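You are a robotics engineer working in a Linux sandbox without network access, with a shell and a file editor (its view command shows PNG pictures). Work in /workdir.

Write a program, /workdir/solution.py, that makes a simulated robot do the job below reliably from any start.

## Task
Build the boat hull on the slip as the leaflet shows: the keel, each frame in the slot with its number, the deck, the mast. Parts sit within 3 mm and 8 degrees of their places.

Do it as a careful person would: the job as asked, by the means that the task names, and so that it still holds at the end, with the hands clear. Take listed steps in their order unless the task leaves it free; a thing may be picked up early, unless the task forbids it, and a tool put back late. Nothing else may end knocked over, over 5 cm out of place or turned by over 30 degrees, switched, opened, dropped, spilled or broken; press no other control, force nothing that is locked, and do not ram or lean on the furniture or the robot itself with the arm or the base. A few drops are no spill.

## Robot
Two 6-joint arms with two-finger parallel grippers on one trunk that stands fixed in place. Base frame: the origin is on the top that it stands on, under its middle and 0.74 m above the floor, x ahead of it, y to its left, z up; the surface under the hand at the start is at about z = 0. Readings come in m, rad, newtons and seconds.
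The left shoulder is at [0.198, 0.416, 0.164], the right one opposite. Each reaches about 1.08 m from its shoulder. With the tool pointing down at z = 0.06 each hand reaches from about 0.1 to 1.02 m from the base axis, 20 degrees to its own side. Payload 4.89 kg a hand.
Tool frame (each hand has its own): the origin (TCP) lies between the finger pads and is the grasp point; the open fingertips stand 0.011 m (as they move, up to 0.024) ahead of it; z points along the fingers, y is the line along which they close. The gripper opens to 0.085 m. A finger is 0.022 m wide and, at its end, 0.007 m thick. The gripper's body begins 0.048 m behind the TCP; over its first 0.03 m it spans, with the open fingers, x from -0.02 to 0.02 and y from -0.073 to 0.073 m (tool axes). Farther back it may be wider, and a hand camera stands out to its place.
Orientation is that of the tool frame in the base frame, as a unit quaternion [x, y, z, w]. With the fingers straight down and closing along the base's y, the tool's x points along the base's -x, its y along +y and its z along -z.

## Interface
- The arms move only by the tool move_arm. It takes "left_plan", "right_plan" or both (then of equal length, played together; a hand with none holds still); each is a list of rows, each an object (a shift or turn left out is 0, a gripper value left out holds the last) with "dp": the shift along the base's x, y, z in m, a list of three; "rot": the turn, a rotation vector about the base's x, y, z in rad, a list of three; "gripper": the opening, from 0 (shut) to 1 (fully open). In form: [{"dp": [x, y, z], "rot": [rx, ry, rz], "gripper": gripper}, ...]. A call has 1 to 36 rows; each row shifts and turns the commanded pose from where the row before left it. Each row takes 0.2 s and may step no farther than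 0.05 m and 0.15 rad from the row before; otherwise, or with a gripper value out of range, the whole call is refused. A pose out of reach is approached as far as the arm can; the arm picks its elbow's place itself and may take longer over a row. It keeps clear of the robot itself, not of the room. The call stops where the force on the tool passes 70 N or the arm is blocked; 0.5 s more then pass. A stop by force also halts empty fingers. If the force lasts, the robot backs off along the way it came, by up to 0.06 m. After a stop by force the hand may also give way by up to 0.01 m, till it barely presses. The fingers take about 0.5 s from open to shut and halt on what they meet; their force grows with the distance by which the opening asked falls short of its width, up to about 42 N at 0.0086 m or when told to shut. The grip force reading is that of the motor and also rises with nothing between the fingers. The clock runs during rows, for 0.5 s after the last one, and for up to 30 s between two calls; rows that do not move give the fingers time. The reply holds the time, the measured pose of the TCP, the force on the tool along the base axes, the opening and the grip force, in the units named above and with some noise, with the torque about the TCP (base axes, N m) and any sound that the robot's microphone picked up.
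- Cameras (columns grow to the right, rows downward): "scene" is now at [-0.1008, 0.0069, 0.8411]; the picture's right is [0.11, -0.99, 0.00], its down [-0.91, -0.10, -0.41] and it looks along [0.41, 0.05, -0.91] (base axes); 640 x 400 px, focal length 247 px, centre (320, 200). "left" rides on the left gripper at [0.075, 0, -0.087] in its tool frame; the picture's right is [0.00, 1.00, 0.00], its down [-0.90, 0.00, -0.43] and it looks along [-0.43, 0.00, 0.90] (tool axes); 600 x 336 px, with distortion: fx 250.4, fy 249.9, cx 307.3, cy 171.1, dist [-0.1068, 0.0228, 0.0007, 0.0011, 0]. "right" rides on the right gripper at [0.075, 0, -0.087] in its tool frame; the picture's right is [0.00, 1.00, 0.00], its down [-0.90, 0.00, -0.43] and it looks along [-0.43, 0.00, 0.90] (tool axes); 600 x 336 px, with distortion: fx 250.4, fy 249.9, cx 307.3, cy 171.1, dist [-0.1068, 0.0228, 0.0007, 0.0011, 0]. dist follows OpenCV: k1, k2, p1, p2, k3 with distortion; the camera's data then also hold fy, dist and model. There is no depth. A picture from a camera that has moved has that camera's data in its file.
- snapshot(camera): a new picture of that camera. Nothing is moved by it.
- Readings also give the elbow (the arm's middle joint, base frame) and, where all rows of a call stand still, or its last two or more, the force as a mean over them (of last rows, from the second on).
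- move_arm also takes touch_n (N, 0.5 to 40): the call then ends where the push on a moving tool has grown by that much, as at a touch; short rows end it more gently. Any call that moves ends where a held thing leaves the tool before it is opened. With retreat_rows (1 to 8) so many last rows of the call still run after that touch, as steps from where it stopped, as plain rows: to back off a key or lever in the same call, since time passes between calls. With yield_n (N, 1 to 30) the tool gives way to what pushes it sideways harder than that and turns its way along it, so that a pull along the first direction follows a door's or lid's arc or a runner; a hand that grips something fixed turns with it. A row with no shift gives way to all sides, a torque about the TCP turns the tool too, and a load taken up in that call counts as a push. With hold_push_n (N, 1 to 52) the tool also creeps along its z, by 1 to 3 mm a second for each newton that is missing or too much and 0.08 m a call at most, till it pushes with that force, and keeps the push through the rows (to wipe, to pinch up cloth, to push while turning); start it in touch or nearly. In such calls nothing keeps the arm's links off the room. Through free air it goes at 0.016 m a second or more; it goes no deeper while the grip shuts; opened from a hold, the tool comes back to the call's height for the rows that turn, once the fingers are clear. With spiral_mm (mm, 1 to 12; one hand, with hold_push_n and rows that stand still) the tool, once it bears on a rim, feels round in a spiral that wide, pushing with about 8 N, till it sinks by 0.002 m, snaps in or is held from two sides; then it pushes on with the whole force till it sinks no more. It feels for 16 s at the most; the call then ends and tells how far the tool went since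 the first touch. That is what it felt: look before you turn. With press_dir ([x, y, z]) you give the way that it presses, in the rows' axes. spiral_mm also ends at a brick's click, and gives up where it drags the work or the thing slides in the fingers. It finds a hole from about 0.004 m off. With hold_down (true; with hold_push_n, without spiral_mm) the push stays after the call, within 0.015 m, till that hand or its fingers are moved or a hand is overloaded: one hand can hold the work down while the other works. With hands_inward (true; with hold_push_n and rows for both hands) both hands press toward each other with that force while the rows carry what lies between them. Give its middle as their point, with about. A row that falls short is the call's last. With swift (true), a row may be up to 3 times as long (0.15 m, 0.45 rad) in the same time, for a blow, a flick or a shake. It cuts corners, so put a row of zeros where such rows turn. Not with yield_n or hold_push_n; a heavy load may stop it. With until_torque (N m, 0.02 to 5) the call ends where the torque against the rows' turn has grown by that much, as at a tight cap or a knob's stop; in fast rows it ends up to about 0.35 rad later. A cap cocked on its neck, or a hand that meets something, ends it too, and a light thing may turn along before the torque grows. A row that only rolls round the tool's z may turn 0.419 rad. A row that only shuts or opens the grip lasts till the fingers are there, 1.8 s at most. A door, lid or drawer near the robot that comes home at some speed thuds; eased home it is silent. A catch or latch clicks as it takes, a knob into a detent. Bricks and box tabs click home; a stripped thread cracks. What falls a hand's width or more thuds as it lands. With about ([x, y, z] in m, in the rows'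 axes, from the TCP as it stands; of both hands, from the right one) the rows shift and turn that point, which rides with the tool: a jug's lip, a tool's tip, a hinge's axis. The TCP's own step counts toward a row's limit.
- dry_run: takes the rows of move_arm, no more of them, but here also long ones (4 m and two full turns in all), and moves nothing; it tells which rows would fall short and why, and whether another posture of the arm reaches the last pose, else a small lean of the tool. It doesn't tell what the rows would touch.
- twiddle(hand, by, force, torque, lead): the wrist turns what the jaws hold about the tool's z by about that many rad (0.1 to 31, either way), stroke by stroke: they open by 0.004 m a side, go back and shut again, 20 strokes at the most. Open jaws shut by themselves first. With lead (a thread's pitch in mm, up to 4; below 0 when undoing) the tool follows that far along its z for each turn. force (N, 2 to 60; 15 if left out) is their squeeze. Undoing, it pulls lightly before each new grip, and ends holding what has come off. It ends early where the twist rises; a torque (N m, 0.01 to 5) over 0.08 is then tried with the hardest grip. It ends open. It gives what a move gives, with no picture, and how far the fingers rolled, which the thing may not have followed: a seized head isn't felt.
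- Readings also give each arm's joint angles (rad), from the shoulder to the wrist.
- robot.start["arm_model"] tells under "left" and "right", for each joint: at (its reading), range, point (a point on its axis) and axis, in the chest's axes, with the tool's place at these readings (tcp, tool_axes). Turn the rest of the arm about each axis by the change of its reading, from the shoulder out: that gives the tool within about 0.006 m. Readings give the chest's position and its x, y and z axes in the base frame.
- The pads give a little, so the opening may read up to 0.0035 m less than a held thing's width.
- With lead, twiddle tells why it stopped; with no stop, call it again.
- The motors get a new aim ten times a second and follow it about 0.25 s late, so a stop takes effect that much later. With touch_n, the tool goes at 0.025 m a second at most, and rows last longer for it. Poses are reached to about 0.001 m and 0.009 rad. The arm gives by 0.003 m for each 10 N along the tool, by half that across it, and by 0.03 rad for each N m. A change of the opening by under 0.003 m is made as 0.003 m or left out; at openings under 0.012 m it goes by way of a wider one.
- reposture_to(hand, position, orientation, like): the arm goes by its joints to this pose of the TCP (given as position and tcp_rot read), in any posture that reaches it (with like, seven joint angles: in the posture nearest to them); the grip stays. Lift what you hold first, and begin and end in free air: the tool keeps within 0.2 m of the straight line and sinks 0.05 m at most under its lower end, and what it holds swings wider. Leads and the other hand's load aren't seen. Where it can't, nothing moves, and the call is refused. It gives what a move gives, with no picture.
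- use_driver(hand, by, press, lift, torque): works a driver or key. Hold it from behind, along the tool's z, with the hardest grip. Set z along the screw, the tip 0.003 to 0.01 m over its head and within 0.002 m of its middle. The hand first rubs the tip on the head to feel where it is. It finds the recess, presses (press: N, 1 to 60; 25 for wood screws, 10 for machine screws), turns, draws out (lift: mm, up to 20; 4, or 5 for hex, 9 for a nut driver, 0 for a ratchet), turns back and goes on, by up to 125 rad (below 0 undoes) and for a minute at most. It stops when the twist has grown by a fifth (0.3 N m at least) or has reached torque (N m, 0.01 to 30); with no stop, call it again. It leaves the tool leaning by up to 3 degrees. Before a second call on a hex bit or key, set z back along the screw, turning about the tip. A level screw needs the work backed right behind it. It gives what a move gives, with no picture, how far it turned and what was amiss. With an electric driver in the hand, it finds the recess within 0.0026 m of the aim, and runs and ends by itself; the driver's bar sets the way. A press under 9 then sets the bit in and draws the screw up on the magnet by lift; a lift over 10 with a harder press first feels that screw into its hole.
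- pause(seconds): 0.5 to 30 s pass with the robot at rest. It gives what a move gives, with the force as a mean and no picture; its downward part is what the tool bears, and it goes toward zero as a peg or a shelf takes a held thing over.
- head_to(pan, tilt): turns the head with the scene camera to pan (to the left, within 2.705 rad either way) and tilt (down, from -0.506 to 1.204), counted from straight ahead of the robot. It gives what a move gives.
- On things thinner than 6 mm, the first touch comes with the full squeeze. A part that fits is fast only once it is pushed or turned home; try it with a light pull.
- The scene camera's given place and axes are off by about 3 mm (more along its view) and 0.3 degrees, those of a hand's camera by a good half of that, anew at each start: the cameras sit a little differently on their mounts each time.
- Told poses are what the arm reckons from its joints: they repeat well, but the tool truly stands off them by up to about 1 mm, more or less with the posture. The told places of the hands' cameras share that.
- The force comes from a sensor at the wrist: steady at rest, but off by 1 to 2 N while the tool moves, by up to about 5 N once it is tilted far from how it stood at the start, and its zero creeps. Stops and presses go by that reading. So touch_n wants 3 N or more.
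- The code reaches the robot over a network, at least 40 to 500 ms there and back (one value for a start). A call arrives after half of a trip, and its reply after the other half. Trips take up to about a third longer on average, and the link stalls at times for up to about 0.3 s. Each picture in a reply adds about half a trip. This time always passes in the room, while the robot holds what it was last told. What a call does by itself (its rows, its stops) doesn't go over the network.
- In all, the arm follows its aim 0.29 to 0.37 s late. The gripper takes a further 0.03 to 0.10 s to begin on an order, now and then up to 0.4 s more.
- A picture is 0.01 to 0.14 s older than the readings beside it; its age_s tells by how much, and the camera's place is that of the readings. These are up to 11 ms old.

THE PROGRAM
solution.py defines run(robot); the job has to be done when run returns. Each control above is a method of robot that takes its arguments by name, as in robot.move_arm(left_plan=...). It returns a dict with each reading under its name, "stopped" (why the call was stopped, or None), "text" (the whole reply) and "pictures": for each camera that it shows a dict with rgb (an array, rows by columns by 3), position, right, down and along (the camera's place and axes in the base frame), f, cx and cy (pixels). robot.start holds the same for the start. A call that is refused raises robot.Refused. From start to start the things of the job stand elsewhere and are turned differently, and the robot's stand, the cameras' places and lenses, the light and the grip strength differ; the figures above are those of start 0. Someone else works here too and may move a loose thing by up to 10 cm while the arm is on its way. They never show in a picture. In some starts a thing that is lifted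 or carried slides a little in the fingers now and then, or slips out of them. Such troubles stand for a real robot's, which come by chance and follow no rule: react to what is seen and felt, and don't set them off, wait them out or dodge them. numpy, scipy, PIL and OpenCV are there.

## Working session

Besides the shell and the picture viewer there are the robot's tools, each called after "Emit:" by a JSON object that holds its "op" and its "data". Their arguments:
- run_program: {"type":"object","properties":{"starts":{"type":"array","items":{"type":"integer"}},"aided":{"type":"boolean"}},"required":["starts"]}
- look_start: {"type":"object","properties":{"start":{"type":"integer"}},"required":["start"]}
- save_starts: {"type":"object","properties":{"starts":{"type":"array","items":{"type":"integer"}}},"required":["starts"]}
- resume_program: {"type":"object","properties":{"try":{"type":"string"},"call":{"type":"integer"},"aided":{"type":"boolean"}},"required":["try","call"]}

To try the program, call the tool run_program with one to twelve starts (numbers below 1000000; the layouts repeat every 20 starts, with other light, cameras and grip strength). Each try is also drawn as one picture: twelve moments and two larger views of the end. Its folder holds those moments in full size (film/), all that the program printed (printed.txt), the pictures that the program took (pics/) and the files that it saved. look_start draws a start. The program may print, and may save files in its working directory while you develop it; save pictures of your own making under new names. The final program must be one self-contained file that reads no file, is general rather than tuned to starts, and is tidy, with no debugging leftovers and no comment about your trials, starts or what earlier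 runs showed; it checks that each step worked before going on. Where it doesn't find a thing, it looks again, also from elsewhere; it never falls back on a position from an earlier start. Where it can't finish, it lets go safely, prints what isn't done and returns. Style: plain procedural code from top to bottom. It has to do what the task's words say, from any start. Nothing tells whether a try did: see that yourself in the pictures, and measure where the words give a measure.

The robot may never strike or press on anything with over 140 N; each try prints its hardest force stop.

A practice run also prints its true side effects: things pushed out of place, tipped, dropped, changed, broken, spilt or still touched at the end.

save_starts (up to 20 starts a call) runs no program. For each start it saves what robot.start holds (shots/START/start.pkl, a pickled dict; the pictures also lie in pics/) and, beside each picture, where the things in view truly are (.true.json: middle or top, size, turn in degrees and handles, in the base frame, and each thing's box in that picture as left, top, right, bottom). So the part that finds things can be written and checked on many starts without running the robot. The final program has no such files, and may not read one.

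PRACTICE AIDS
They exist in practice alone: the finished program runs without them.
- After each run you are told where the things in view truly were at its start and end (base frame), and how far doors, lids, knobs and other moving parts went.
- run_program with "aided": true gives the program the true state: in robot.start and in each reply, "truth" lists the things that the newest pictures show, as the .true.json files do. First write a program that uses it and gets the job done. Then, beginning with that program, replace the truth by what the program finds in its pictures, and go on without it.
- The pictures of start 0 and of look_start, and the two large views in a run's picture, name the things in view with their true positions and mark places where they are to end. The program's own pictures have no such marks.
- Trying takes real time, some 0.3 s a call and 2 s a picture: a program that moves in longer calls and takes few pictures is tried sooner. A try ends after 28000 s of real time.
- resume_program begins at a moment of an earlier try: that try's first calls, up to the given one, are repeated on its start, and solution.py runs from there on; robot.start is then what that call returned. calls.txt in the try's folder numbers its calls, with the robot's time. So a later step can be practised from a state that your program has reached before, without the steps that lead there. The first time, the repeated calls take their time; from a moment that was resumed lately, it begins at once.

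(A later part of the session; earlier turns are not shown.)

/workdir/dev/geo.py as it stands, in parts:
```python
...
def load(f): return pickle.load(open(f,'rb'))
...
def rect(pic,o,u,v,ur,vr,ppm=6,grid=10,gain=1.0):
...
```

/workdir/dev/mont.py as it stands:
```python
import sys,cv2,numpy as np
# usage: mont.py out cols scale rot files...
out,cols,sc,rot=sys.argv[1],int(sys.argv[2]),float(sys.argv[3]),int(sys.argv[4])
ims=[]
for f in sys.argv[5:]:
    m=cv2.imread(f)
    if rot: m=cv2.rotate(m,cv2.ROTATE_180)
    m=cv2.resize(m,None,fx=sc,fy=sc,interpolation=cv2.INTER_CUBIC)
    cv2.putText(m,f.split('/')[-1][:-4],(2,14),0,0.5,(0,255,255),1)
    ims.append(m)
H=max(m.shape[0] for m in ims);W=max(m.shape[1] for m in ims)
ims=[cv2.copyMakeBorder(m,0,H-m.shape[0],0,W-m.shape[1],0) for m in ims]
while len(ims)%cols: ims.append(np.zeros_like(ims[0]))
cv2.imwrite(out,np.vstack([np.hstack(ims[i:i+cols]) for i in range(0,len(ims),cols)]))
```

```bash
cd /workdir && cat dev/e4.py && cat dev/e5.py
```

```text
import numpy as np, cv2, pickle, json
from scipy.spatial.transform import Rotation as Rot
def Rz(a): return Rot.from_rotvec([0,0,a]).as_matrix()
def Ry(a): return Rot.from_rotvec([0,a,0]).as_matrix()
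DOWN=np.diag([-1.,1.,-1.])
def ori(yaw,tilt=0): return Rz(yaw)@Ry(-tilt)@DOWN
S={}; CMD={}
LOG=open('log.txt','w')
def log(*a): print(*a,file=LOG,flush=True)
def pose(h):
    r=S['last']; return np.array(r[h+'_position']), Rot.from_quat(r[h+'_tcp_rot']).as_matrix()
def truth(r): return {x['name']:x for x in r['truth'] if x['name']!='leaflet'}
def call(robot,h,rows,**kw):
    r=S['last']=robot.move_arm(**{h+'_plan':rows},**kw)
    if 'commanded pose is now' in r['text'] or r['stopped']:
        CMD[h][0:2]=pose(h); log('  STOP',r['stopped'], '|' ,[l for l in r['text'].split('\n') if ':' not in l or 'sound' in l or 'heard' in l])
    snd=[k for k in r if 'sound' in k or 'hear' in k or 'micro' in k]
    if snd: log('  SOUND',[(k,r[k]) for k in snd])
    for k,t in truth(r).items():
        o=S['T'].get(k)
        if o and k!=S.get('held') and (np.linalg.norm(np.subtract(o['centre'],t['centre']))>0.0025 or abs(o['yaw']-t['yaw'])%358>1): log('  MOVED',r['t'],k,o['centre'],o['yaw'],'->',t['centre'],t['yaw'],t['tilt'])
        S['T'][k]=t
    if S.get('held') in truth(r):
        t=truth(r)[S['held']];p,R=pose(h)
        log('    t',r['t'],'tcp',r[h+'_position'],'inhand',np.round(R.T@(t['centre']-p)*1000,1),'yaw',round((t['yaw']-np.degrees(CMD[h][2])+90)%180-90,1),'tilt',t['tilt'],'gap',r[h+'_finger_gap'],r[h+'_finger_force'],'F',r[h+'_wrist_force'])
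    return r
def go(robot,h,p,yaw=None,tilt=0,grip=None,step=0.045,**kw):
    p0,R0,y0,t0=CMD[h]
    if yaw is None: yaw=y0
    dp=np.array(p)-p0
    n=int(max(1,np.ceil(np.linalg.norm(dp)/step),np.ceil(np.hypot(yaw-y0,tilt-t0)/0.135)))
    rows=[]
    for i in range(1,n+1):
        R=ori(y0+(yaw-y0)*i/n,t0+(tilt-t0)*i/n)
        row={'dp':list(map(float,dp/n)),'rot':list(map(float,Rot.from_matrix(R@R0.T).as_rotvec()))}
        if grip is not None: row['gripper']=grip
        rows.append(row); R0=R
    CMD[h]=[np.array(p,float),R0,yaw,tilt]
    for i in range(0,n,36):
        r=call(robot,h,rows[i:i+36],**kw)
        if r['stopped']:
            j=r[h+'_joint angles']; CMD[h][2]=(j[0]-j[6])*(1 if h=='right' else -1); break
    return r
def snap(robot,h,name):
    r=robot.snapshot(camera=h); pic=dict(r['pictures'][h]); pic['truth']=r.get('truth')
    if h!='scene': pic['tcp']=pose(h); pic['gap']=S['last'][h+'_finger_gap']
    S['n']=S.get('n',0)+1; name='%03d_%s'%(S['n'],name.replace(' ','_'))
    pickle.dump(pic,open(name+'.pkl','wb')); cv2.imwrite(name+'.png',pic['rgb'][:,:,::-1])
    return pic
def W(t,x,y,z):
    c=t['centre']; return np.array([c[0],c[1],0])+Rz(np.radians(t['yaw']))@[x,y,z]
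def mid(h,p):
    s=1 if h=='right' else -1
    d=np.array([p[0]-0.06,s*p[1]+0.42]); return s*(np.arctan2(d[1],d[0])-np.arcsin(0.127/np.linalg.norm(d)))
def near(a,c): return c+(a-c+np.pi)%(2*np.pi)-np.pi
def choose(h,p,a,q,b,flips):
    o=[(near(a+f,mid(h,p)),near(b+g,mid(h,q))) for f,g in flips]
    return min(o,key=lambda x:max(abs(x[0]-mid(h,p)),abs(x[1]-mid(h,q))))
def transfer(robot,h,name,x,z,op,dyaw,tx,tz,carry,flips):
    for attempt in range(3):
        snap(robot,'scene','scene'); call(robot,h,[{}])
        t=S['T'][name]; s=S['T']['building slip']
        log('==',name,t['centre'],t['yaw'],t['tilt'])
        if t['tilt']>10: return False
        q=W(s,tx,0,tz)
        a,b=choose(h,W(t,x,0,z),np.radians(t['yaw']),q,np.radians(s['yaw'])+dyaw,flips)
        go(robot,h,np.r_[CMD[h][0][:2],max(0.24,z+0.1)])
        go(robot,h,W(t,x,0,max(0.24,z+0.1)),a,grip=op); snap(robot,h,name+' high')
        go(robot,h,W(t,x,0,z+0.06),a); snap(robot,h,name+' above'); call(robot,h,[{}])
        t=S['T'][name]; a=near(np.radians(t['yaw'])+np.pi*np.round((a-np.radians(t['yaw']))/np.pi),a)
        go(robot,h,W(t,x,0,z+0.06),a)
        go(robot,h,W(t,x,0,z),a,step=0.025)
        S['held']=name
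        r=call(robot,h,[{'gripper':0}])
        p=CMD[h][0]
        if not(go(robot,h,p+[0,0,0.03],step=0.01)['stopped'] or go(robot,h,np.r_[p[:2],carry])['stopped']):
            snap(robot,h,name+' held')
            if not go(robot,h,np.r_[q[:2],carry],b)['stopped'] and not go(robot,h,q+[0,0,0.06 if 'mast' in name else 0.04],b)['stopped']:
                snap(robot,h,name+' over')
                t=truth(S['last']).get(name)
                r=go(robot,h,q-[0,0,0.002],b,touch_n=15)
                log('  end dz',round((pose(h)[0][2]-tz)*1000,1))
                call(robot,h,[{'gripper':op}])
                S['held']=None
                go(robot,h,np.r_[q[:2],max(0.24,tz+0.06)]); snap(robot,h,name+' done'); call(robot,h,[{}])
                t=S['T'][name]; log('  placed',np.round(Rz(-np.radians(s['yaw']))@(t['centre']-W(s,0,0,0))*1000,1),t['yaw']-s['yaw'],t['tilt'])
                return True
        S['held']=None; S['last']=robot.pause(seconds=1); snap(robot,h,name+' lost')
def run(robot):
    S['last']=robot.start; S['T']=truth(robot.start)
    for h in('left','right'): CMD[h]=[*pose(h),0,0]
    go(robot,'left',[0.45,0.40,0.33]); go(robot,'right',[0.45,-0.25,0.33])
    for h in('left','right'):
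        go(robot,h,[0.42,0.25 if h=='left' else -0.25,0.3],tilt=-0.44); snap(robot,h,'survey');call(robot,h,[{}])
    go(robot,'left',[0.45,0.40,0.33])
    P=np.pi
    transfer(robot,'right','boat keel',-0.031,0.06,0.35,0,-0.0255,0.064,0.17,[(0,0),(P,P)])
    go(robot,'right',[0.45,-0.3,0.3],0)
    for name,x in (('bow',0.079),('fore',0.035),('midship',-0.009),('aft',-0.053),('stern',-0.097)):
        transfer(robot,'left',name+' frame',0,0.075,0.28,P/2,0.0055+x,0.095,0.185,[(0,0),(0,P),(P,0),(P,P)])
    go(robot,'left',[0.45,0.40,0.33],0)
    transfer(robot,'right','boat deck',-0.025,0.036,0.8,0,-0.0195,0.116,0.17,[(0,0),(P,P)])
    transfer(robot,'right','boat mast',0,0.165,0.5,0,0.0185,0.20,0.30,[(f,g) for f in(0,P/2,P,-P/2) for g in(0,P/2,P,-P/2)])
    go(robot,'right',[0.4,-0.2,0.36]); snap(robot,'scene','end')
import numpy as np, cv2, pickle, json
from scipy.spatial.transform import Rotation as Rot
def Rz(a): return Rot.from_rotvec([0,0,a]).as_matrix()
def Ry(a): return Rot.from_rotvec([0,a,0]).as_matrix()
DOWN=np.diag([-1.,1.,-1.])
def ori(yaw,tilt=0): return Rz(yaw)@Ry(-tilt)@DOWN
S={}; CMD={}
LOG=open('log.txt','w')
def log(*a): print(*a,file=LOG,flush=True)
def pose(h):
    r=S['last']; return np.array(r[h+'_position']), Rot.from_quat(r[h+'_tcp_rot']).as_matrix()
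def truth(r): return {x['name']:x for x in r['truth'] if x['name']!='leaflet'}
def call(robot,h,rows,**kw):
    r=S['last']=robot.move_arm(**{h+'_plan':rows},**kw)
    if 'commanded pose is now' in r['text'] or r['stopped']:
        CMD[h][0:2]=pose(h); log('  STOP',r['stopped'], '|' ,[l for l in r['text'].split('\n') if ':' not in l or 'sound' in l or 'heard' in l])
    snd=[k for k in r if 'sound' in k or 'hear' in k or 'micro' in k]
    if snd: log('  SOUND',[(k,r[k]) for k in snd])
    for k,t in truth(r).items():
        o=S['T'].get(k)
        if o and k!=S.get('held') and (np.linalg.norm(np.subtract(o['centre'],t['centre']))>0.0025 or abs(o['yaw']-t['yaw'])%358>1): log('  MOVED',r['t'],k,o['centre'],o['yaw'],'->',t['centre'],t['yaw'],t['tilt'])
        S['T'][k]=t
    if S.get('held') in truth(r):
        t=truth(r)[S['held']];p,R=pose(h)
        log('    t',r['t'],'tcp',r[h+'_position'],'inhand',np.round(R.T@(t['centre']-p)*1000,1),'yaw',round((t['yaw']-np.degrees(CMD[h][2])+90)%180-90,1),'tilt',t['tilt'],'gap',r[h+'_finger_gap'],r[h+'_finger_force'],'F',r[h+'_wrist_force'])
    return r
def go(robot,h,p,yaw=None,tilt=0,grip=None,step=0.045,**kw):
    p0,R0,y0,t0=CMD[h]
    if yaw is None: yaw=y0
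    dp=np.array(p)-p0
    n=int(max(1,np.ceil(np.linalg.norm(dp)/step),np.ceil(np.hypot(yaw-y0,tilt-t0)/0.135)))
    rows=[]
    for i in range(1,n+1):
        R=ori(y0+(yaw-y0)*i/n,t0+(tilt-t0)*i/n)
        row={'dp':list(map(float,dp/n)),'rot':list(map(float,Rot.from_matrix(R@R0.T).as_rotvec()))}
        if grip is not None: row['gripper']=grip
        rows.append(row); R0=R
    CMD[h]=[np.array(p,float),R0,yaw,tilt]
    for i in range(0,n,36):
        r=call(robot,h,rows[i:i+36],**kw)
        if r['stopped']:
            j=r[h+'_joint angles']; CMD[h][2]=(j[0]-j[6])*(1 if h=='right' else -1); break
    return r
def snap(robot,h,name):
    r=robot.snapshot(camera=h); pic=dict(r['pictures'][h]); pic['truth']=r.get('truth')
    if h!='scene': pic['tcp']=pose(h); pic['gap']=S['last'][h+'_finger_gap']
    S['n']=S.get('n',0)+1; name='%03d_%s'%(S['n'],name.replace(' ','_'))
    pickle.dump(pic,open(name+'.pkl','wb')); cv2.imwrite(name+'.png',pic['rgb'][:,:,::-1])
    return pic
def W(t,x,y,z):
    c=t['centre']; return np.array([c[0],c[1],0])+Rz(np.radians(t['yaw']))@[x,y,z]
def mid(h,p):
    s=1 if h=='right' else -1
    d=np.array([p[0]-0.06,s*p[1]+0.42]); return s*(np.arctan2(d[1],d[0])-np.arcsin(0.127/np.linalg.norm(d)))
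def near(a,c): return c+(a-c+np.pi)%(2*np.pi)-np.pi
def choose(h,p,a,q,b,flips):
    o=[(near(a+f,mid(h,p)),near(b+g,mid(h,q))) for f,g in flips]
    return min(o,key=lambda x:max(abs(x[0]-mid(h,p)),abs(x[1]-mid(h,q))))
def transfer(robot,h,name,x,z,op,dyaw,tx,tz,carry,flips):
    for attempt in range(3):
        snap(robot,'scene','scene'); call(robot,h,[{}])
        t=S['T'][name]; s=S['T']['building slip']
        log('==',name,t['centre'],t['yaw'],t['tilt'])
        if t['tilt']>10: return False
        q=W(s,tx,0,tz)
        a,b=choose(h,W(t,x,0,z),np.radians(t['yaw']),q,np.radians(s['yaw'])+dyaw,flips)
        go(robot,h,np.r_[CMD[h][0][:2],max(0.24,z+0.1)])
        go(robot,h,W(t,x,0,max(0.24,z+0.1)),a,grip=op); snap(robot,h,name+' high')
        go(robot,h,W(t,x,0,z+0.06),a); snap(robot,h,name+' above'); call(robot,h,[{}])
        t=S['T'][name]; a=near(np.radians(t['yaw'])+np.pi*np.round((a-np.radians(t['yaw']))/np.pi),a)
        go(robot,h,W(t,x,0,z+0.06),a)
        go(robot,h,W(t,x,0,z),a,step=0.025)
        S['held']=name
        r=call(robot,h,[{'gripper':0}])
        p=CMD[h][0]
        if not(go(robot,h,p+[0,0,0.03],step=0.01)['stopped'] or go(robot,h,np.r_[p[:2],carry])['stopped']):
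            snap(robot,h,name+' held')
            if not go(robot,h,np.r_[q[:2],carry],b)['stopped'] and not go(robot,h,q+[0,0,0.06 if 'mast' in name else 0.04],b)['stopped']:
                snap(robot,h,name+' over')
                t=truth(S['last']).get(name)
                r=go(robot,h,q-[0,0,0.002],b,touch_n=15)
                log('  end dz',round((pose(h)[0][2]-tz)*1000,1))
                call(robot,h,[{'gripper':op}])
                S['held']=None
                go(robot,h,np.r_[q[:2],max(0.24,tz+0.06)]); snap(robot,h,name+' done'); call(robot,h,[{}])
                t=S['T'][name]; log('  placed',np.round(Rz(-np.radians(s['yaw']))@(t['centre']-W(s,0,0,0))*1000,1),t['yaw']-s['yaw'],t['tilt'])
                return True
        S['held']=None; S['last']=robot.pause(seconds=1); snap(robot,h,name+' lost')

def dry(robot,h,wps,tag):
    p0,R0=CMD[h][:2];rows=[]
    for p,R in wps:
        rows.append({'dp':list(map(float,np.array(p)-p0)),'rot':list(map(float,Rot.from_matrix(R@R0.T).as_rotvec()))});p0,R0=np.array(p),R
    r=robot.dry_run(**{h+'_plan':rows})
    log(tag,r['text'][:170])
def Rx(a): return Rot.from_rotvec([a,0,0]).as_matrix()
def goR(robot,h,p,R,grip=None):
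    p0,R0=CMD[h][:2];dp=np.array(p)-p0;rv=Rot.from_matrix(R@R0.T).as_rotvec()
    n=int(max(1,np.ceil(np.linalg.norm(dp)/0.045),np.ceil(np.linalg.norm(rv)/0.14)))
    row={'dp':list(map(float,dp/n)),'rot':list(map(float,rv/n))}
    if grip is not None: row['gripper']=grip
    CMD[h][:2]=np.array(p,float),R
    r=call(robot,h,[row]*n); log('at',r[h+'_position'],r[h+'_joint angles'],r[h+'_elbow'],[l for l in r['text'].split('\n') if 'short' in l or 'joint' not in l and '[' not in l and 'finger' not in l])
CAM=np.array([0.075,0,-0.087]); ALONG=np.array([-0.4287,0,0.9034])
def look(robot,h,target,yaw,tilt,dist,name):
    R=ori(yaw,tilt)
    go(robot,h,np.array(target)-R@ALONG*dist-R@CAM,yaw,tilt); S['last']=robot.pause(seconds=0.5)
    return snap(robot,h,name)
def run(robot):
    S['last']=robot.start; S['T']=truth(robot.start)
    for h in('left','right'): CMD[h]=[*pose(h),0,0]
    go(robot,'left',[0.45,0.40,0.33]); go(robot,'right',[0.45,-0.25,0.33])
    for x in(0.212,0.258):
      for yaw,sg in((1.55,1),(-1.59,-1)):
        for lean in(-0.8,0.3,0.5,0.7,0.9,1.1):
            R=ori(yaw,sg*lean)
            dry(robot,'left',[([0.4,0.38,0.2],R),([x,0.42,0.15],R),([x,0.42,0.075],R)],'x %.3f yaw %.1f lean %.1f'%(x,yaw,lean))
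    f=dict(centre=[0.304,0.435],yaw=-1.0)
    look(robot,'left',W(f,0.04,0,0.03),0,0,0.25,'rack')
    look(robot,'left',W(f,0.05,0,0.03),0.6,0.3,0.25,'rack')
    look(robot,'left',W(f,0.05,0,0.03),1.2,0.4,0.25,'rack')
    look(robot,'left',W(f,0.05,0,0.03),1.55,0.2,0.22,'rack')
    look(robot,'left',W(f,0.06,0,0.03),-0.5,0,0.25,'rack')
    look(robot,'left',W(f,0.05,0,0.03),-1.55,-0.44,0.22,'rack')
    go(robot,'left',[0.4,0.3,0.25],0)
    for g in(1,0.85,0.7,0.5,0.25,0):
        go(robot,'left',[0.37,0.24,0.04],0,grip=g)
        r=go(robot,'left',[0.37,0.24,0.0],touch_n=4); log('touch',g,r['left_finger_gap'],r['left_position'],r['left_wrist_force'])
        go(robot,'left',[0.37,0.24,0.04],0)
    go(robot,'left',[0.38,0.15,0.2],np.pi/2)
    look(robot,'right',[0.38,0.15,0.25],np.pi/2,1.0,0.27,'grip0')
    for g in(0.3,0.7,1):
        call(robot,'left',[{'gripper':g}]);snap(robot,'right','grip%.1f'%g)
    go(robot,'left',[0.38,0.15,0.2],0);snap(robot,'right','gripside')
    go(robot,'left',[0.4,0.3,0.3],0,grip=0.25);go(robot,'right',[0.4,-0.2,0.3],0,grip=0.7)
    A=Rx(np.pi/4)@ori(0); c=np.array([0.38,0.0,0.25])
    goR(robot,'right',c-A[:,2]*0.015,A)
    up=Rx(-np.pi/4)@np.array([0,0,1.]); 
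    for dx,lean in((-0.044,0),(0.044,0),(-0.024,0),(0.035,0.5),(-0.035,-0.5)):
        B=Rx(-np.pi/4)@Ry(lean)@ori(0)
        p=c+up*0.034+[dx,0,0]
        dry(robot,'left',[(p-B[:,2]*0.08,B),(p,B)],'hand-over %.3f %.1f'%(dx,lean))
    B=Rx(-np.pi/4)@Ry(0.5)@ori(0);p=c+up*0.034+[0.035,0,0]
    goR(robot,'left',p-B[:,2]*0.08,B);goR(robot,'left',p,B)
    snap(robot,'scene','ho');snap(robot,'left','ho');snap(robot,'right','ho')
```

```bash
cd /workdir && grep "x 0.212" runs/008_start0/log.txt | cut -c1-20,130-420; grep "x 0.258" runs/008_start0/log.txt | cut -c1-20,100-420; python3 dev/mont.py tmp/a.png 3 1 0 runs/008_start0/0*.png
```

```text
x 0.212 yaw 1.6 lean0.0 rad; no clear posture reaches the last pose from here; it does 
x 0.212 yaw 1.6 lean.0 rad; no clear posture reaches the last pose from here; it does 
x 0.212 yaw 1.6 lean.0 rad; no clear posture reaches the last pose from here; it does 
x 0.212 yaw 1.6 lean.0 rad; no clear posture reaches the last pose from here; it does 
x 0.212 yaw 1.6 leanrad; no clear posture reaches the last pose from here; it does wit
x 0.212 yaw 1.6 leanad; no clear posture reaches the last pose from here; it does with
x 0.212 yaw -1.6 lea 0.0 rad; no clear posture reaches the last pose from here; it does 
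x 0.212 yaw -1.6 lea0.0 rad; no clear posture reaches the last pose from here; it does 
x 0.212 yaw -1.6 lea0.0 rad; no clear posture reaches the last pose from here; it does 
x 0.212 yaw -1.6 lea0.0 rad; no clear posture reaches the last pose from here; it does 
x 0.212 yaw -1.6 lea rad; no clear posture reaches the last pose from here; it does wit
x 0.212 yaw -1.6 lea rad; no clear posture reaches the last pose from here; it does wit
x 0.258 yaw 1.6 lean's body; short by 0.052 m and 0.0 rad; no clear posture reaches the last pose from here; it does 
x 0.258 yaw 1.6 leanody; short by 0.014 m and 0.0 rad; no clear posture reaches the last pose from here; it does wit
x 0.258 yaw 1.6 leanody; short by 0.014 m and 0.0 rad; no clear posture reaches the last pose from here; it does wit
x 0.258 yaw 1.6 leanody; short by 0.005 m and 0.0 rad; no clear posture reaches the last pose from here; it does wit
x 0.258 yaw 1.6 lean
x 0.258 yaw 1.6 lean
x 0.258 yaw -1.6 leat's body; short by 0.052 m and 0.0 rad; no clear posture reaches the last pose from here; it does 
x 0.258 yaw -1.6 leabody; short by 0.014 m and 0.0 rad; no clear posture reaches the last pose from here; it does wit
x 0.258 yaw -1.6 leabody; short by 0.014 m and 0.0 rad; no clear posture reaches the last pose from here; it does wit
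x 0.258 yaw -1.6 leabody; short by 0.003 m and 0.0 rad; no clear posture reaches the last pose from here; it does wit
x 0.258 yaw -1.6 lea
x 0.258 yaw -1.6 lea
```

View /workdir/tmp/a.png

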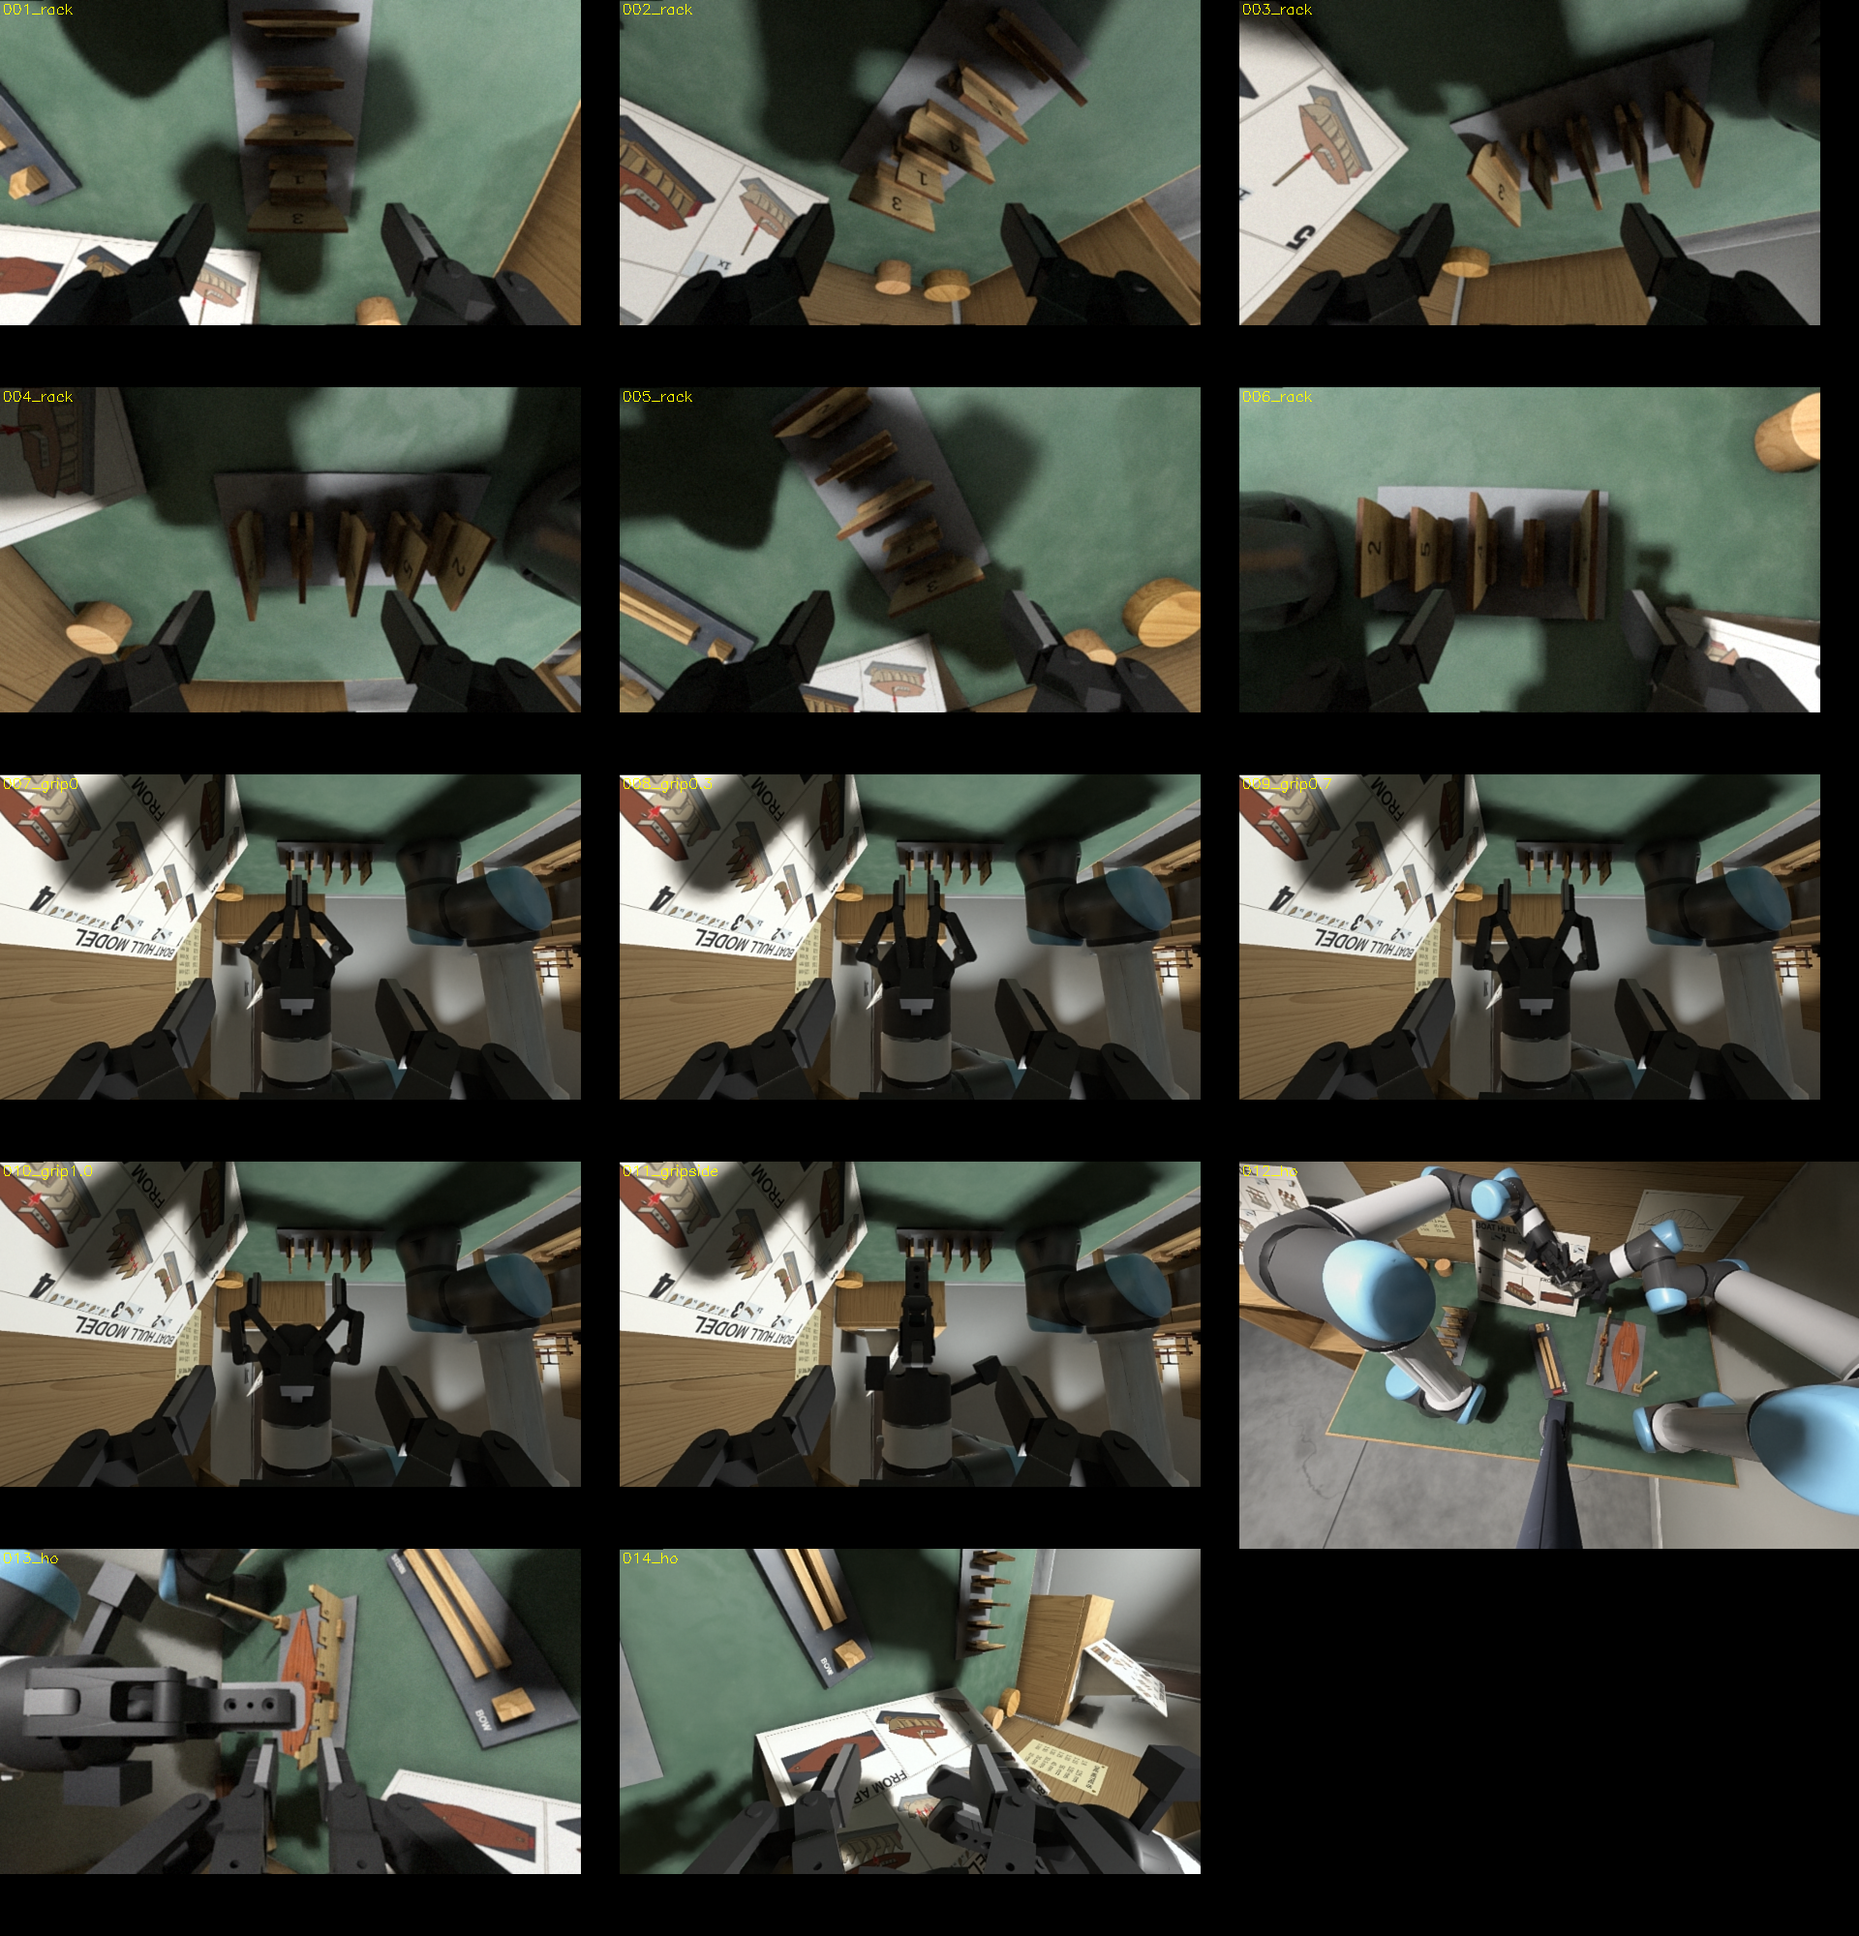

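View /workdir/runs/008_start0/film.png

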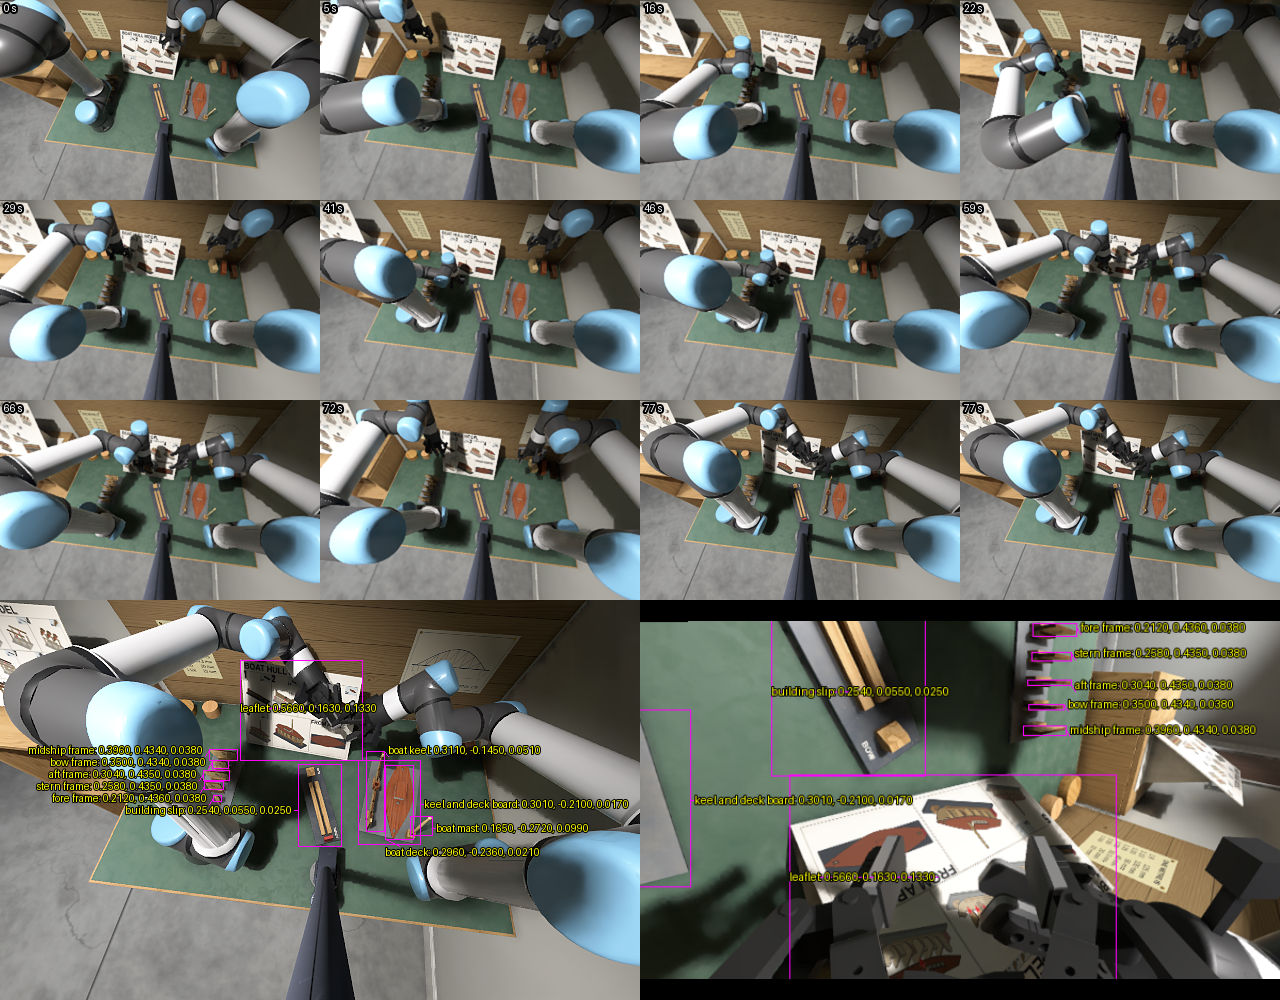

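```bash
cd /workdir/dev
cat > t1.py <<'E'
from geo import *
R='/workdir/runs/008_start0/'
ims=[]
for n,u in(('007_grip0',[1,0,0]),('009_grip0.7',[1,0,0]),('010_grip1.0',[1,0,0]),('011_gripside',[1,0,0])):
    p=load(R+n+'.pkl')
    ims.append(rect(p,[0.38,0.15,0.2],u,[0,0,1],(-110,90),(-30,200),ppm=2.4,grid=20,gain=2.0))
cv2.imwrite('../tmp/a.png',np.hstack(ims))
print(p['position'])
s=load('/workdir/shots/0/start.pkl')
for h in('left','right'):
    print(h,s['arm_model'][h])
E
python3 t1.py
```

```text
[ 0.3797 -0.1178  0.2848]
left {'at': [-1.54339, 0.01379, 0.0, 1.60797, 1.62089, 1.57062, -1.542], 'range': [[-2.96706, 2.96706], [-1.65806, 1.95477], [0.0, 0.0], [0.03491, 2.86234], [-1.15192, 4.76475], [-2.96706, 2.96706], [-3.05433, 3.05433]], 'point': [[0.06, 0.42, 0.0], [0.1979, 0.4162, 0.0], [0.1979, 0.4162, 0.0], [0.0672, 0.4257, 0.425], [0.0779, 0.817, 0.405], [0.2049, 0.8135, 0.405], [0.2076, 0.9134, 0.3049]], 'axis': [[0.0, 0.0, -1.0], [-0.9996, 0.0275, 0.0], [0.0, 0.0, 0.0], [-0.9996, 0.0275, 0.0], [0.9996, -0.0275, 0.0], [0.0275, 0.9996, -0.0008], [-0.0002, 0.0008, 1.0]], 'slides': [False, False, False, False, False, False, False], 'tcp': [0.2077, 0.9133, 0.1629], 'tool_axes': [[-1.0, -0.0013, -0.0002], [-0.0013, 1.0, -0.0008], [0.0002, -0.0008, -1.0]]}
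right {'at': [0.5702, 0.20979, 0.0, 1.45979, 1.66923, 1.57097, 0.57002], 'range': [[-2.96706, 2.96706], [-1.65806, 1.95477], [0.0, 0.0], [0.03491, 2.86234], [-1.15192, 4.76475], [-2.96706, 2.96706], [-3.05433, 3.05433]], 'point': [[0.06, -0.42, 0.0], [-0.0145, -0.3038, 0.0], [-0.0145, -0.3038, 0.0], [0.1307, -0.3664, 0.4157], [0.4591, -0.1558, 0.3771], [0.3905, -0.0489, 0.3771], [0.4747, 0.005, 0.277]], 'axis': [[0.0, 0.0, 1.0], [-0.5397, 0.8418, 0.0], [0.0, 0.0, 0.0], [-0.5397, 0.8418, 0.0], [0.5397, -0.8418, 0.0], [-0.8418, -0.5397, 0.0004], [-0.0002, -0.0004, -1.0]], 'slides': [False, False, False, False, False, False, False], 'tcp': [0.4747, 0.005, 0.135], 'tool_axes': [[-1.0, -0.0001, 0.0002], [-0.0001, 1.0, -0.0004], [-0.0002, -0.0004, -1.0]]}
```

View /workdir/tmp/a.png

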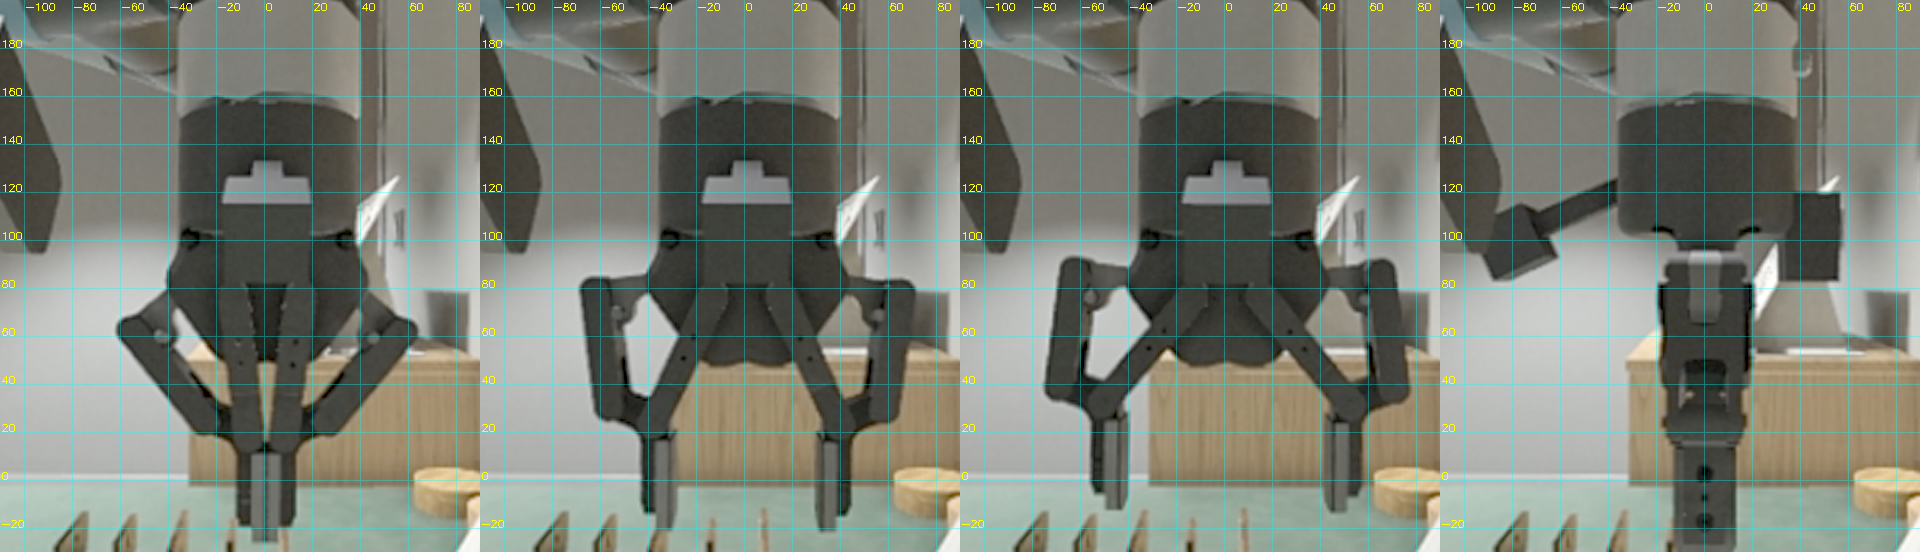

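```bash
cd /workdir && ls runs/004_start19/*.pkl runs/005_start19/*.pkl runs/003_start17/*.pkl | xargs -n1 basename | tr '\n' ' '; python3 dev/mont.py tmp/a.png 3 1 1 $(ls runs/004_start19/*rack*.png runs/004_start19/*frame*.png runs/004_start19/*mast*.png runs/005_start19/*show*.png 2>/dev/null | head -15); python3 -c "
import sys;sys.path.insert(0,'dev')
from geo import *
import glob
p=load(sorted(glob.glob('runs/004_start19/*.pkl'))[0]);print(p.keys())
import json
for t in json.load(open('shots/19/pics/000_scene.true.json')): print(t)
" | cut -c1-250
```

```text
keel.pkl leaf0.pkl leaf1.pkl leaf2.pkl leaf3.pkl leaf4.pkl leaf5.pkl leaf_all.pkl rack.pkl rack2.pkl slip.pkl deck_aft.pkl deck_all.pkl deck_all2.pkl deck_obl.pkl deck_side.pkl frame_front.pkl keel_obl0.pkl keel_obl1.pkl keel_obl2.pkl keel_side0.pkl keel_side1.pkl keel_side2.pkl keel_side3.pkl keel_sideall.pkl keel_top0.pkl keel_top1.pkl keel_top2.pkl mast_all.pkl mast_top.pkl slip_bow.pkl slip_side0.pkl slip_side1.pkl slip_side2.pkl slip_stern.pkl slip_top0.pkl slip_top1.pkl slip_top2.pkl aft frame_above.pkl aft frame_back.pkl aft frame_done.pkl aft frame_held.pkl aft frame_in.pkl aft frame_over.pkl aft frame_show.pkl bow frame_above.pkl bow frame_done.pkl bow frame_held.pkl bow frame_in.pkl bow frame_over.pkl bow frame_show.pkl fore frame_above.pkl fore frame_done.pkl fore frame_held.pkl fore frame_in.pkl fore frame_over.pkl fore frame_show.pkl k_above.pkl k_at.pkl k_done.pkl k_grip.pkl k_held.pkl k_in.pkl k_over.pkl midship frame_above.pkl midship frame_done.pkl midship frame_held.pkl midship frame_in.pkl midship frame_over.pkl midship frame_show.pkl stern frame_above.pkl stern frame_done.pkl stern frame_held.pkl stern frame_in.pkl stern frame_over.pkl stern frame_show.pkl dict_keys(['position', 'right', 'down',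 'along', 'f', 'cx', 'cy', 'fy', 'dist', 'model', 'age_s', 'rgb', 'truth', 'tcp', 'reply'])
time_s
things[ WARN:0@0.026] global loadsave.cpp:275 findDecoder imread_('runs/005_start19/aft'): can't open/read file: check file path/integrity
Traceback (most recent call last):
  File "/workdir/dev/mont.py", line 8, in <module>
    m=cv2.resize(m,None,fx=sc,fy=sc,interpolation=cv2.INTER_CUBIC)
cv2.error: OpenCV(4.12.0) /io/opencv/modules/imgproc/src/resize.cpp:4208: error: (-215:Assertion failed) !ssize.empty() in function 'resize'
```

View /workdir/tmp/a.png

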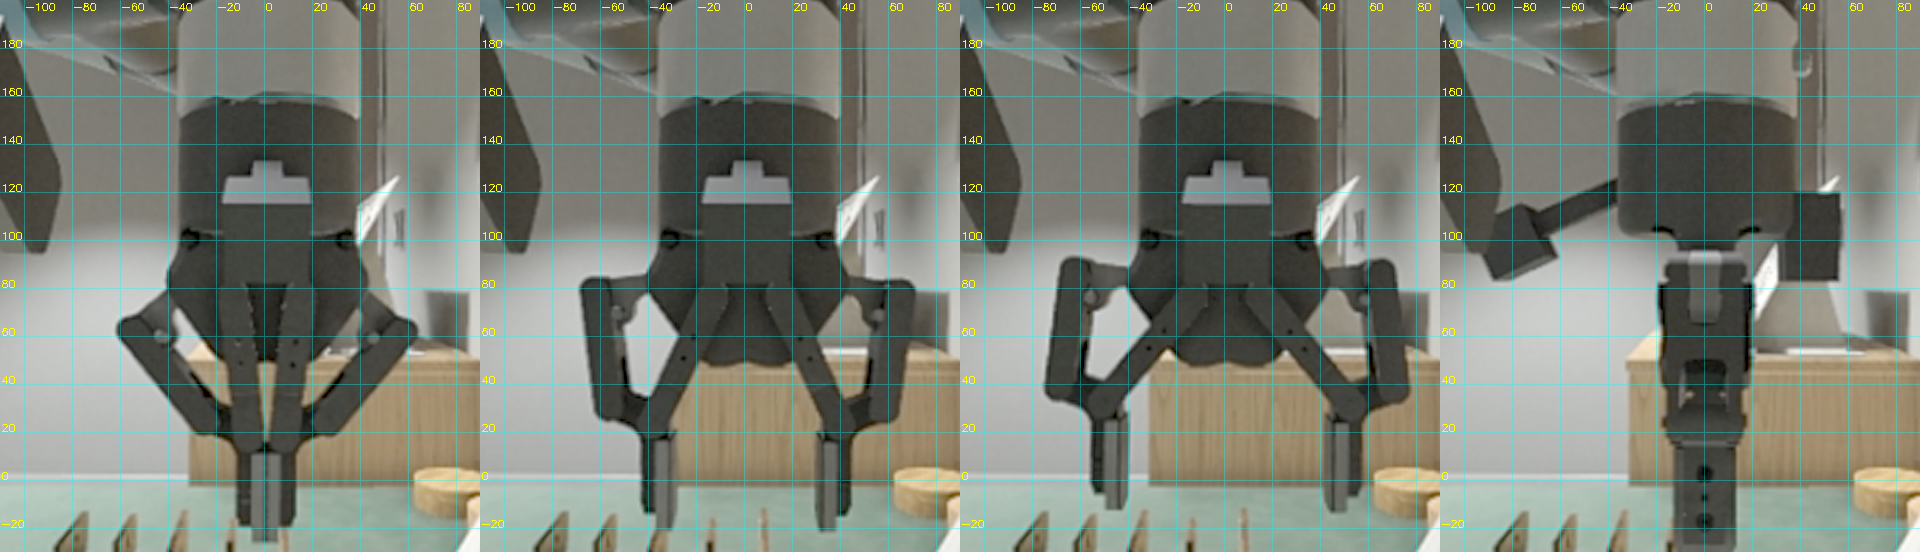

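```bash
cd /workdir && python3 dev/mont.py tmp/a.png 3 1 1 runs/004_start19/frame_front.png runs/004_start19/mast*.png runs/005_start19/*show*.png "runs/005_start19/aft frame_held.png" "runs/005_start19/aft frame_over.png" "runs/005_start19/aft frame_above.png" "runs/005_start19/stern frame_done.png"; python3 -c "
import json
for t in json.load(open('shots/19/pics/000_scene.true.json'))['things']: print(t)
" | cut -c1-200; ls runs/006_start19/*.pkl | xargs -n1 basename | tr '\n' ' '
```

```text
{'name': 'building slip', 'centre': [0.351, 0.001, 0.025], 'size': [0.31, 0.09, 0.05], 'yaw': -106.0, 'tilt': 0, 'foot_top_z': [0.0, 0.05], 'box': [256, 201, 349, 239]}
{'name': 'boat keel', 'centre': [0.366, -0.214, 0.051], 'size': [0.29, 0.02, 0.085], 'yaw': 0.0, 'tilt': 0, 'foot_top_z': [0.008, 0.093], 'box': [358, 164, 377, 249]}
{'name': 'bow frame', 'centre': [0.386, 0.321, 0.038], 'size': [0.052, 0.006, 0.06], 'yaw': -62.0, 'tilt': 0, 'foot_top_z': [0.008, 0.068], 'box': [196, 205, 214, 219]}
{'name': 'fore frame', 'centre': [0.264, 0.256, 0.038], 'size': [0.08, 0.006, 0.06], 'yaw': -62.0, 'tilt': 0, 'foot_top_z': [0.008, 0.068], 'box': [208, 235, 234, 254]}
{'name': 'midship frame', 'centre': [0.427, 0.343, 0.038], 'size': [0.1, 0.006, 0.06], 'yaw': -62.0, 'tilt': 0, 'foot_top_z': [0.008, 0.068], 'box': [183, 192, 214, 213]}
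{'name': 'aft frame', 'centre': [0.345, 0.3, 0.038], 'size': [0.09, 0.006, 0.06], 'yaw': -62.0, 'tilt': 0, 'foot_top_z': [0.008, 0.068], 'box': [195, 213, 224, 232]}
{'name': 'stern frame', 'centre': [0.305, 0.278, 0.038], 'size': [0.066, 0.006, 0.06], 'yaw': -62.0, 'tilt': 0, 'foot_top_z': [0.008, 0.068], 'box': [204, 225, 226, 241]}
{'name': 'boat deck', 'centre': [0.435, -0.357, 0.021], 'size': [0.298, 0.102, 0.025], 'yaw': 161.0, 'tilt': 0, 'foot_top_z': [0.008, 0.033], 'box': [385, 158, 413, 226]}
{'name': 'boat mast', 'centre': [0.239, -0.36, 0.099], 'size': [0.01, 0.01, 0.182], 'yaw': -90.0, 'tilt': 0, 'foot_top_z': [0.008, 0.19], 'box': [415, 212, 435, 238]}
{'name': 'frame rack board', 'centre': [0.345, 0.3, 0.016], 'size': [0.13, 0.24, 0.032], 'yaw': -62.0, 'tilt': 0, 'foot_top_z': [0.0, 0.032], 'box': [184, 195, 248, 267]}
{'name': 'leaflet', 'centre': [0.631, 0.047, 0.133], 'size': [0.42, 0.193, 0.265], 'yaw': -91.0, 'tilt': 0, 'foot_top_z': [0.0, 0.265], 'box': [213, 92, 342, 182]}
{'name': 'pear bowl blank', 'centre': [0.68, 0.465, 0.021], 'size': [0.066, 0.066, 0.042], 'yaw': -171.0, 'tilt': 0, 'foot_top_z': [0.0, 0.042], 'box': [168, 144, 190, 164]}
{'name': 'oak bowl blank', 'centre': [0.665, 0.585, 0.017], 'size': [0.096, 0.096, 0.034], 'yaw': -126.0, 'tilt': 0, 'foot_top_z': [0.0, 0.034], 'box': [132, 148, 163, 172]}
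{'name': 'keel and deck board', 'centre': [0.365, -0.28, 0.017], 'size': [0.19, 0.3, 0.034], 'yaw': -90.0, 'tilt': 0, 'foot_top_z': [0.0, 0.034], 'box': [349, 173, 422, 252]}
001_survey.pkl 002_survey.pkl 003_scene.pkl 004_boat_keel_high.pkl 005_boat_keel_above.pkl 006_boat_keel_held.pkl 007_boat_keel_lost.pkl 008_scene.pkl 009_scene.pkl 010_bow_frame_high.pkl 011_bow_frame_above.pkl 012_bow_frame_held.pkl 013_bow_frame_over.pkl 014_bow_frame_done.pkl 015_scene.pkl 016_fore_frame_high.pkl 017_fore_frame_above.pkl 018_fore_frame_held.pkl 019_fore_frame_over.pkl 020_fore_frame_done.pkl 021_scene.pkl 022_midship_frame_high.pkl 023_midship_frame_above.pkl 024_midship_frame_held.pkl 025_midship_frame_over.pkl 026_midship_frame_done.pkl 027_scene.pkl 028_aft_frame_high.pkl 029_aft_frame_above.pkl 030_aft_frame_held.pkl 031_aft_frame_over.pkl 032_aft_frame_done.pkl 033_scene.pkl 034_stern_frame_high.pkl 035_stern_frame_above.pkl 036_stern_frame_held.pkl 037_stern_frame_over.pkl 038_stern_frame_done.pkl 039_scene.pkl 040_boat_deck_high.pkl 041_boat_deck_above.pkl 042_boat_deck_held.pkl 043_boat_deck_over.pkl 044_boat_deck_done.pkl 045_scene.pkl 046_boat_mast_high.pkl 047_boat_mast_above.pkl 048_boat_mast_held.pkl 049_boat_mast_over.pkl 050_boat_mast_done.pkl 051_end.pkl 
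```

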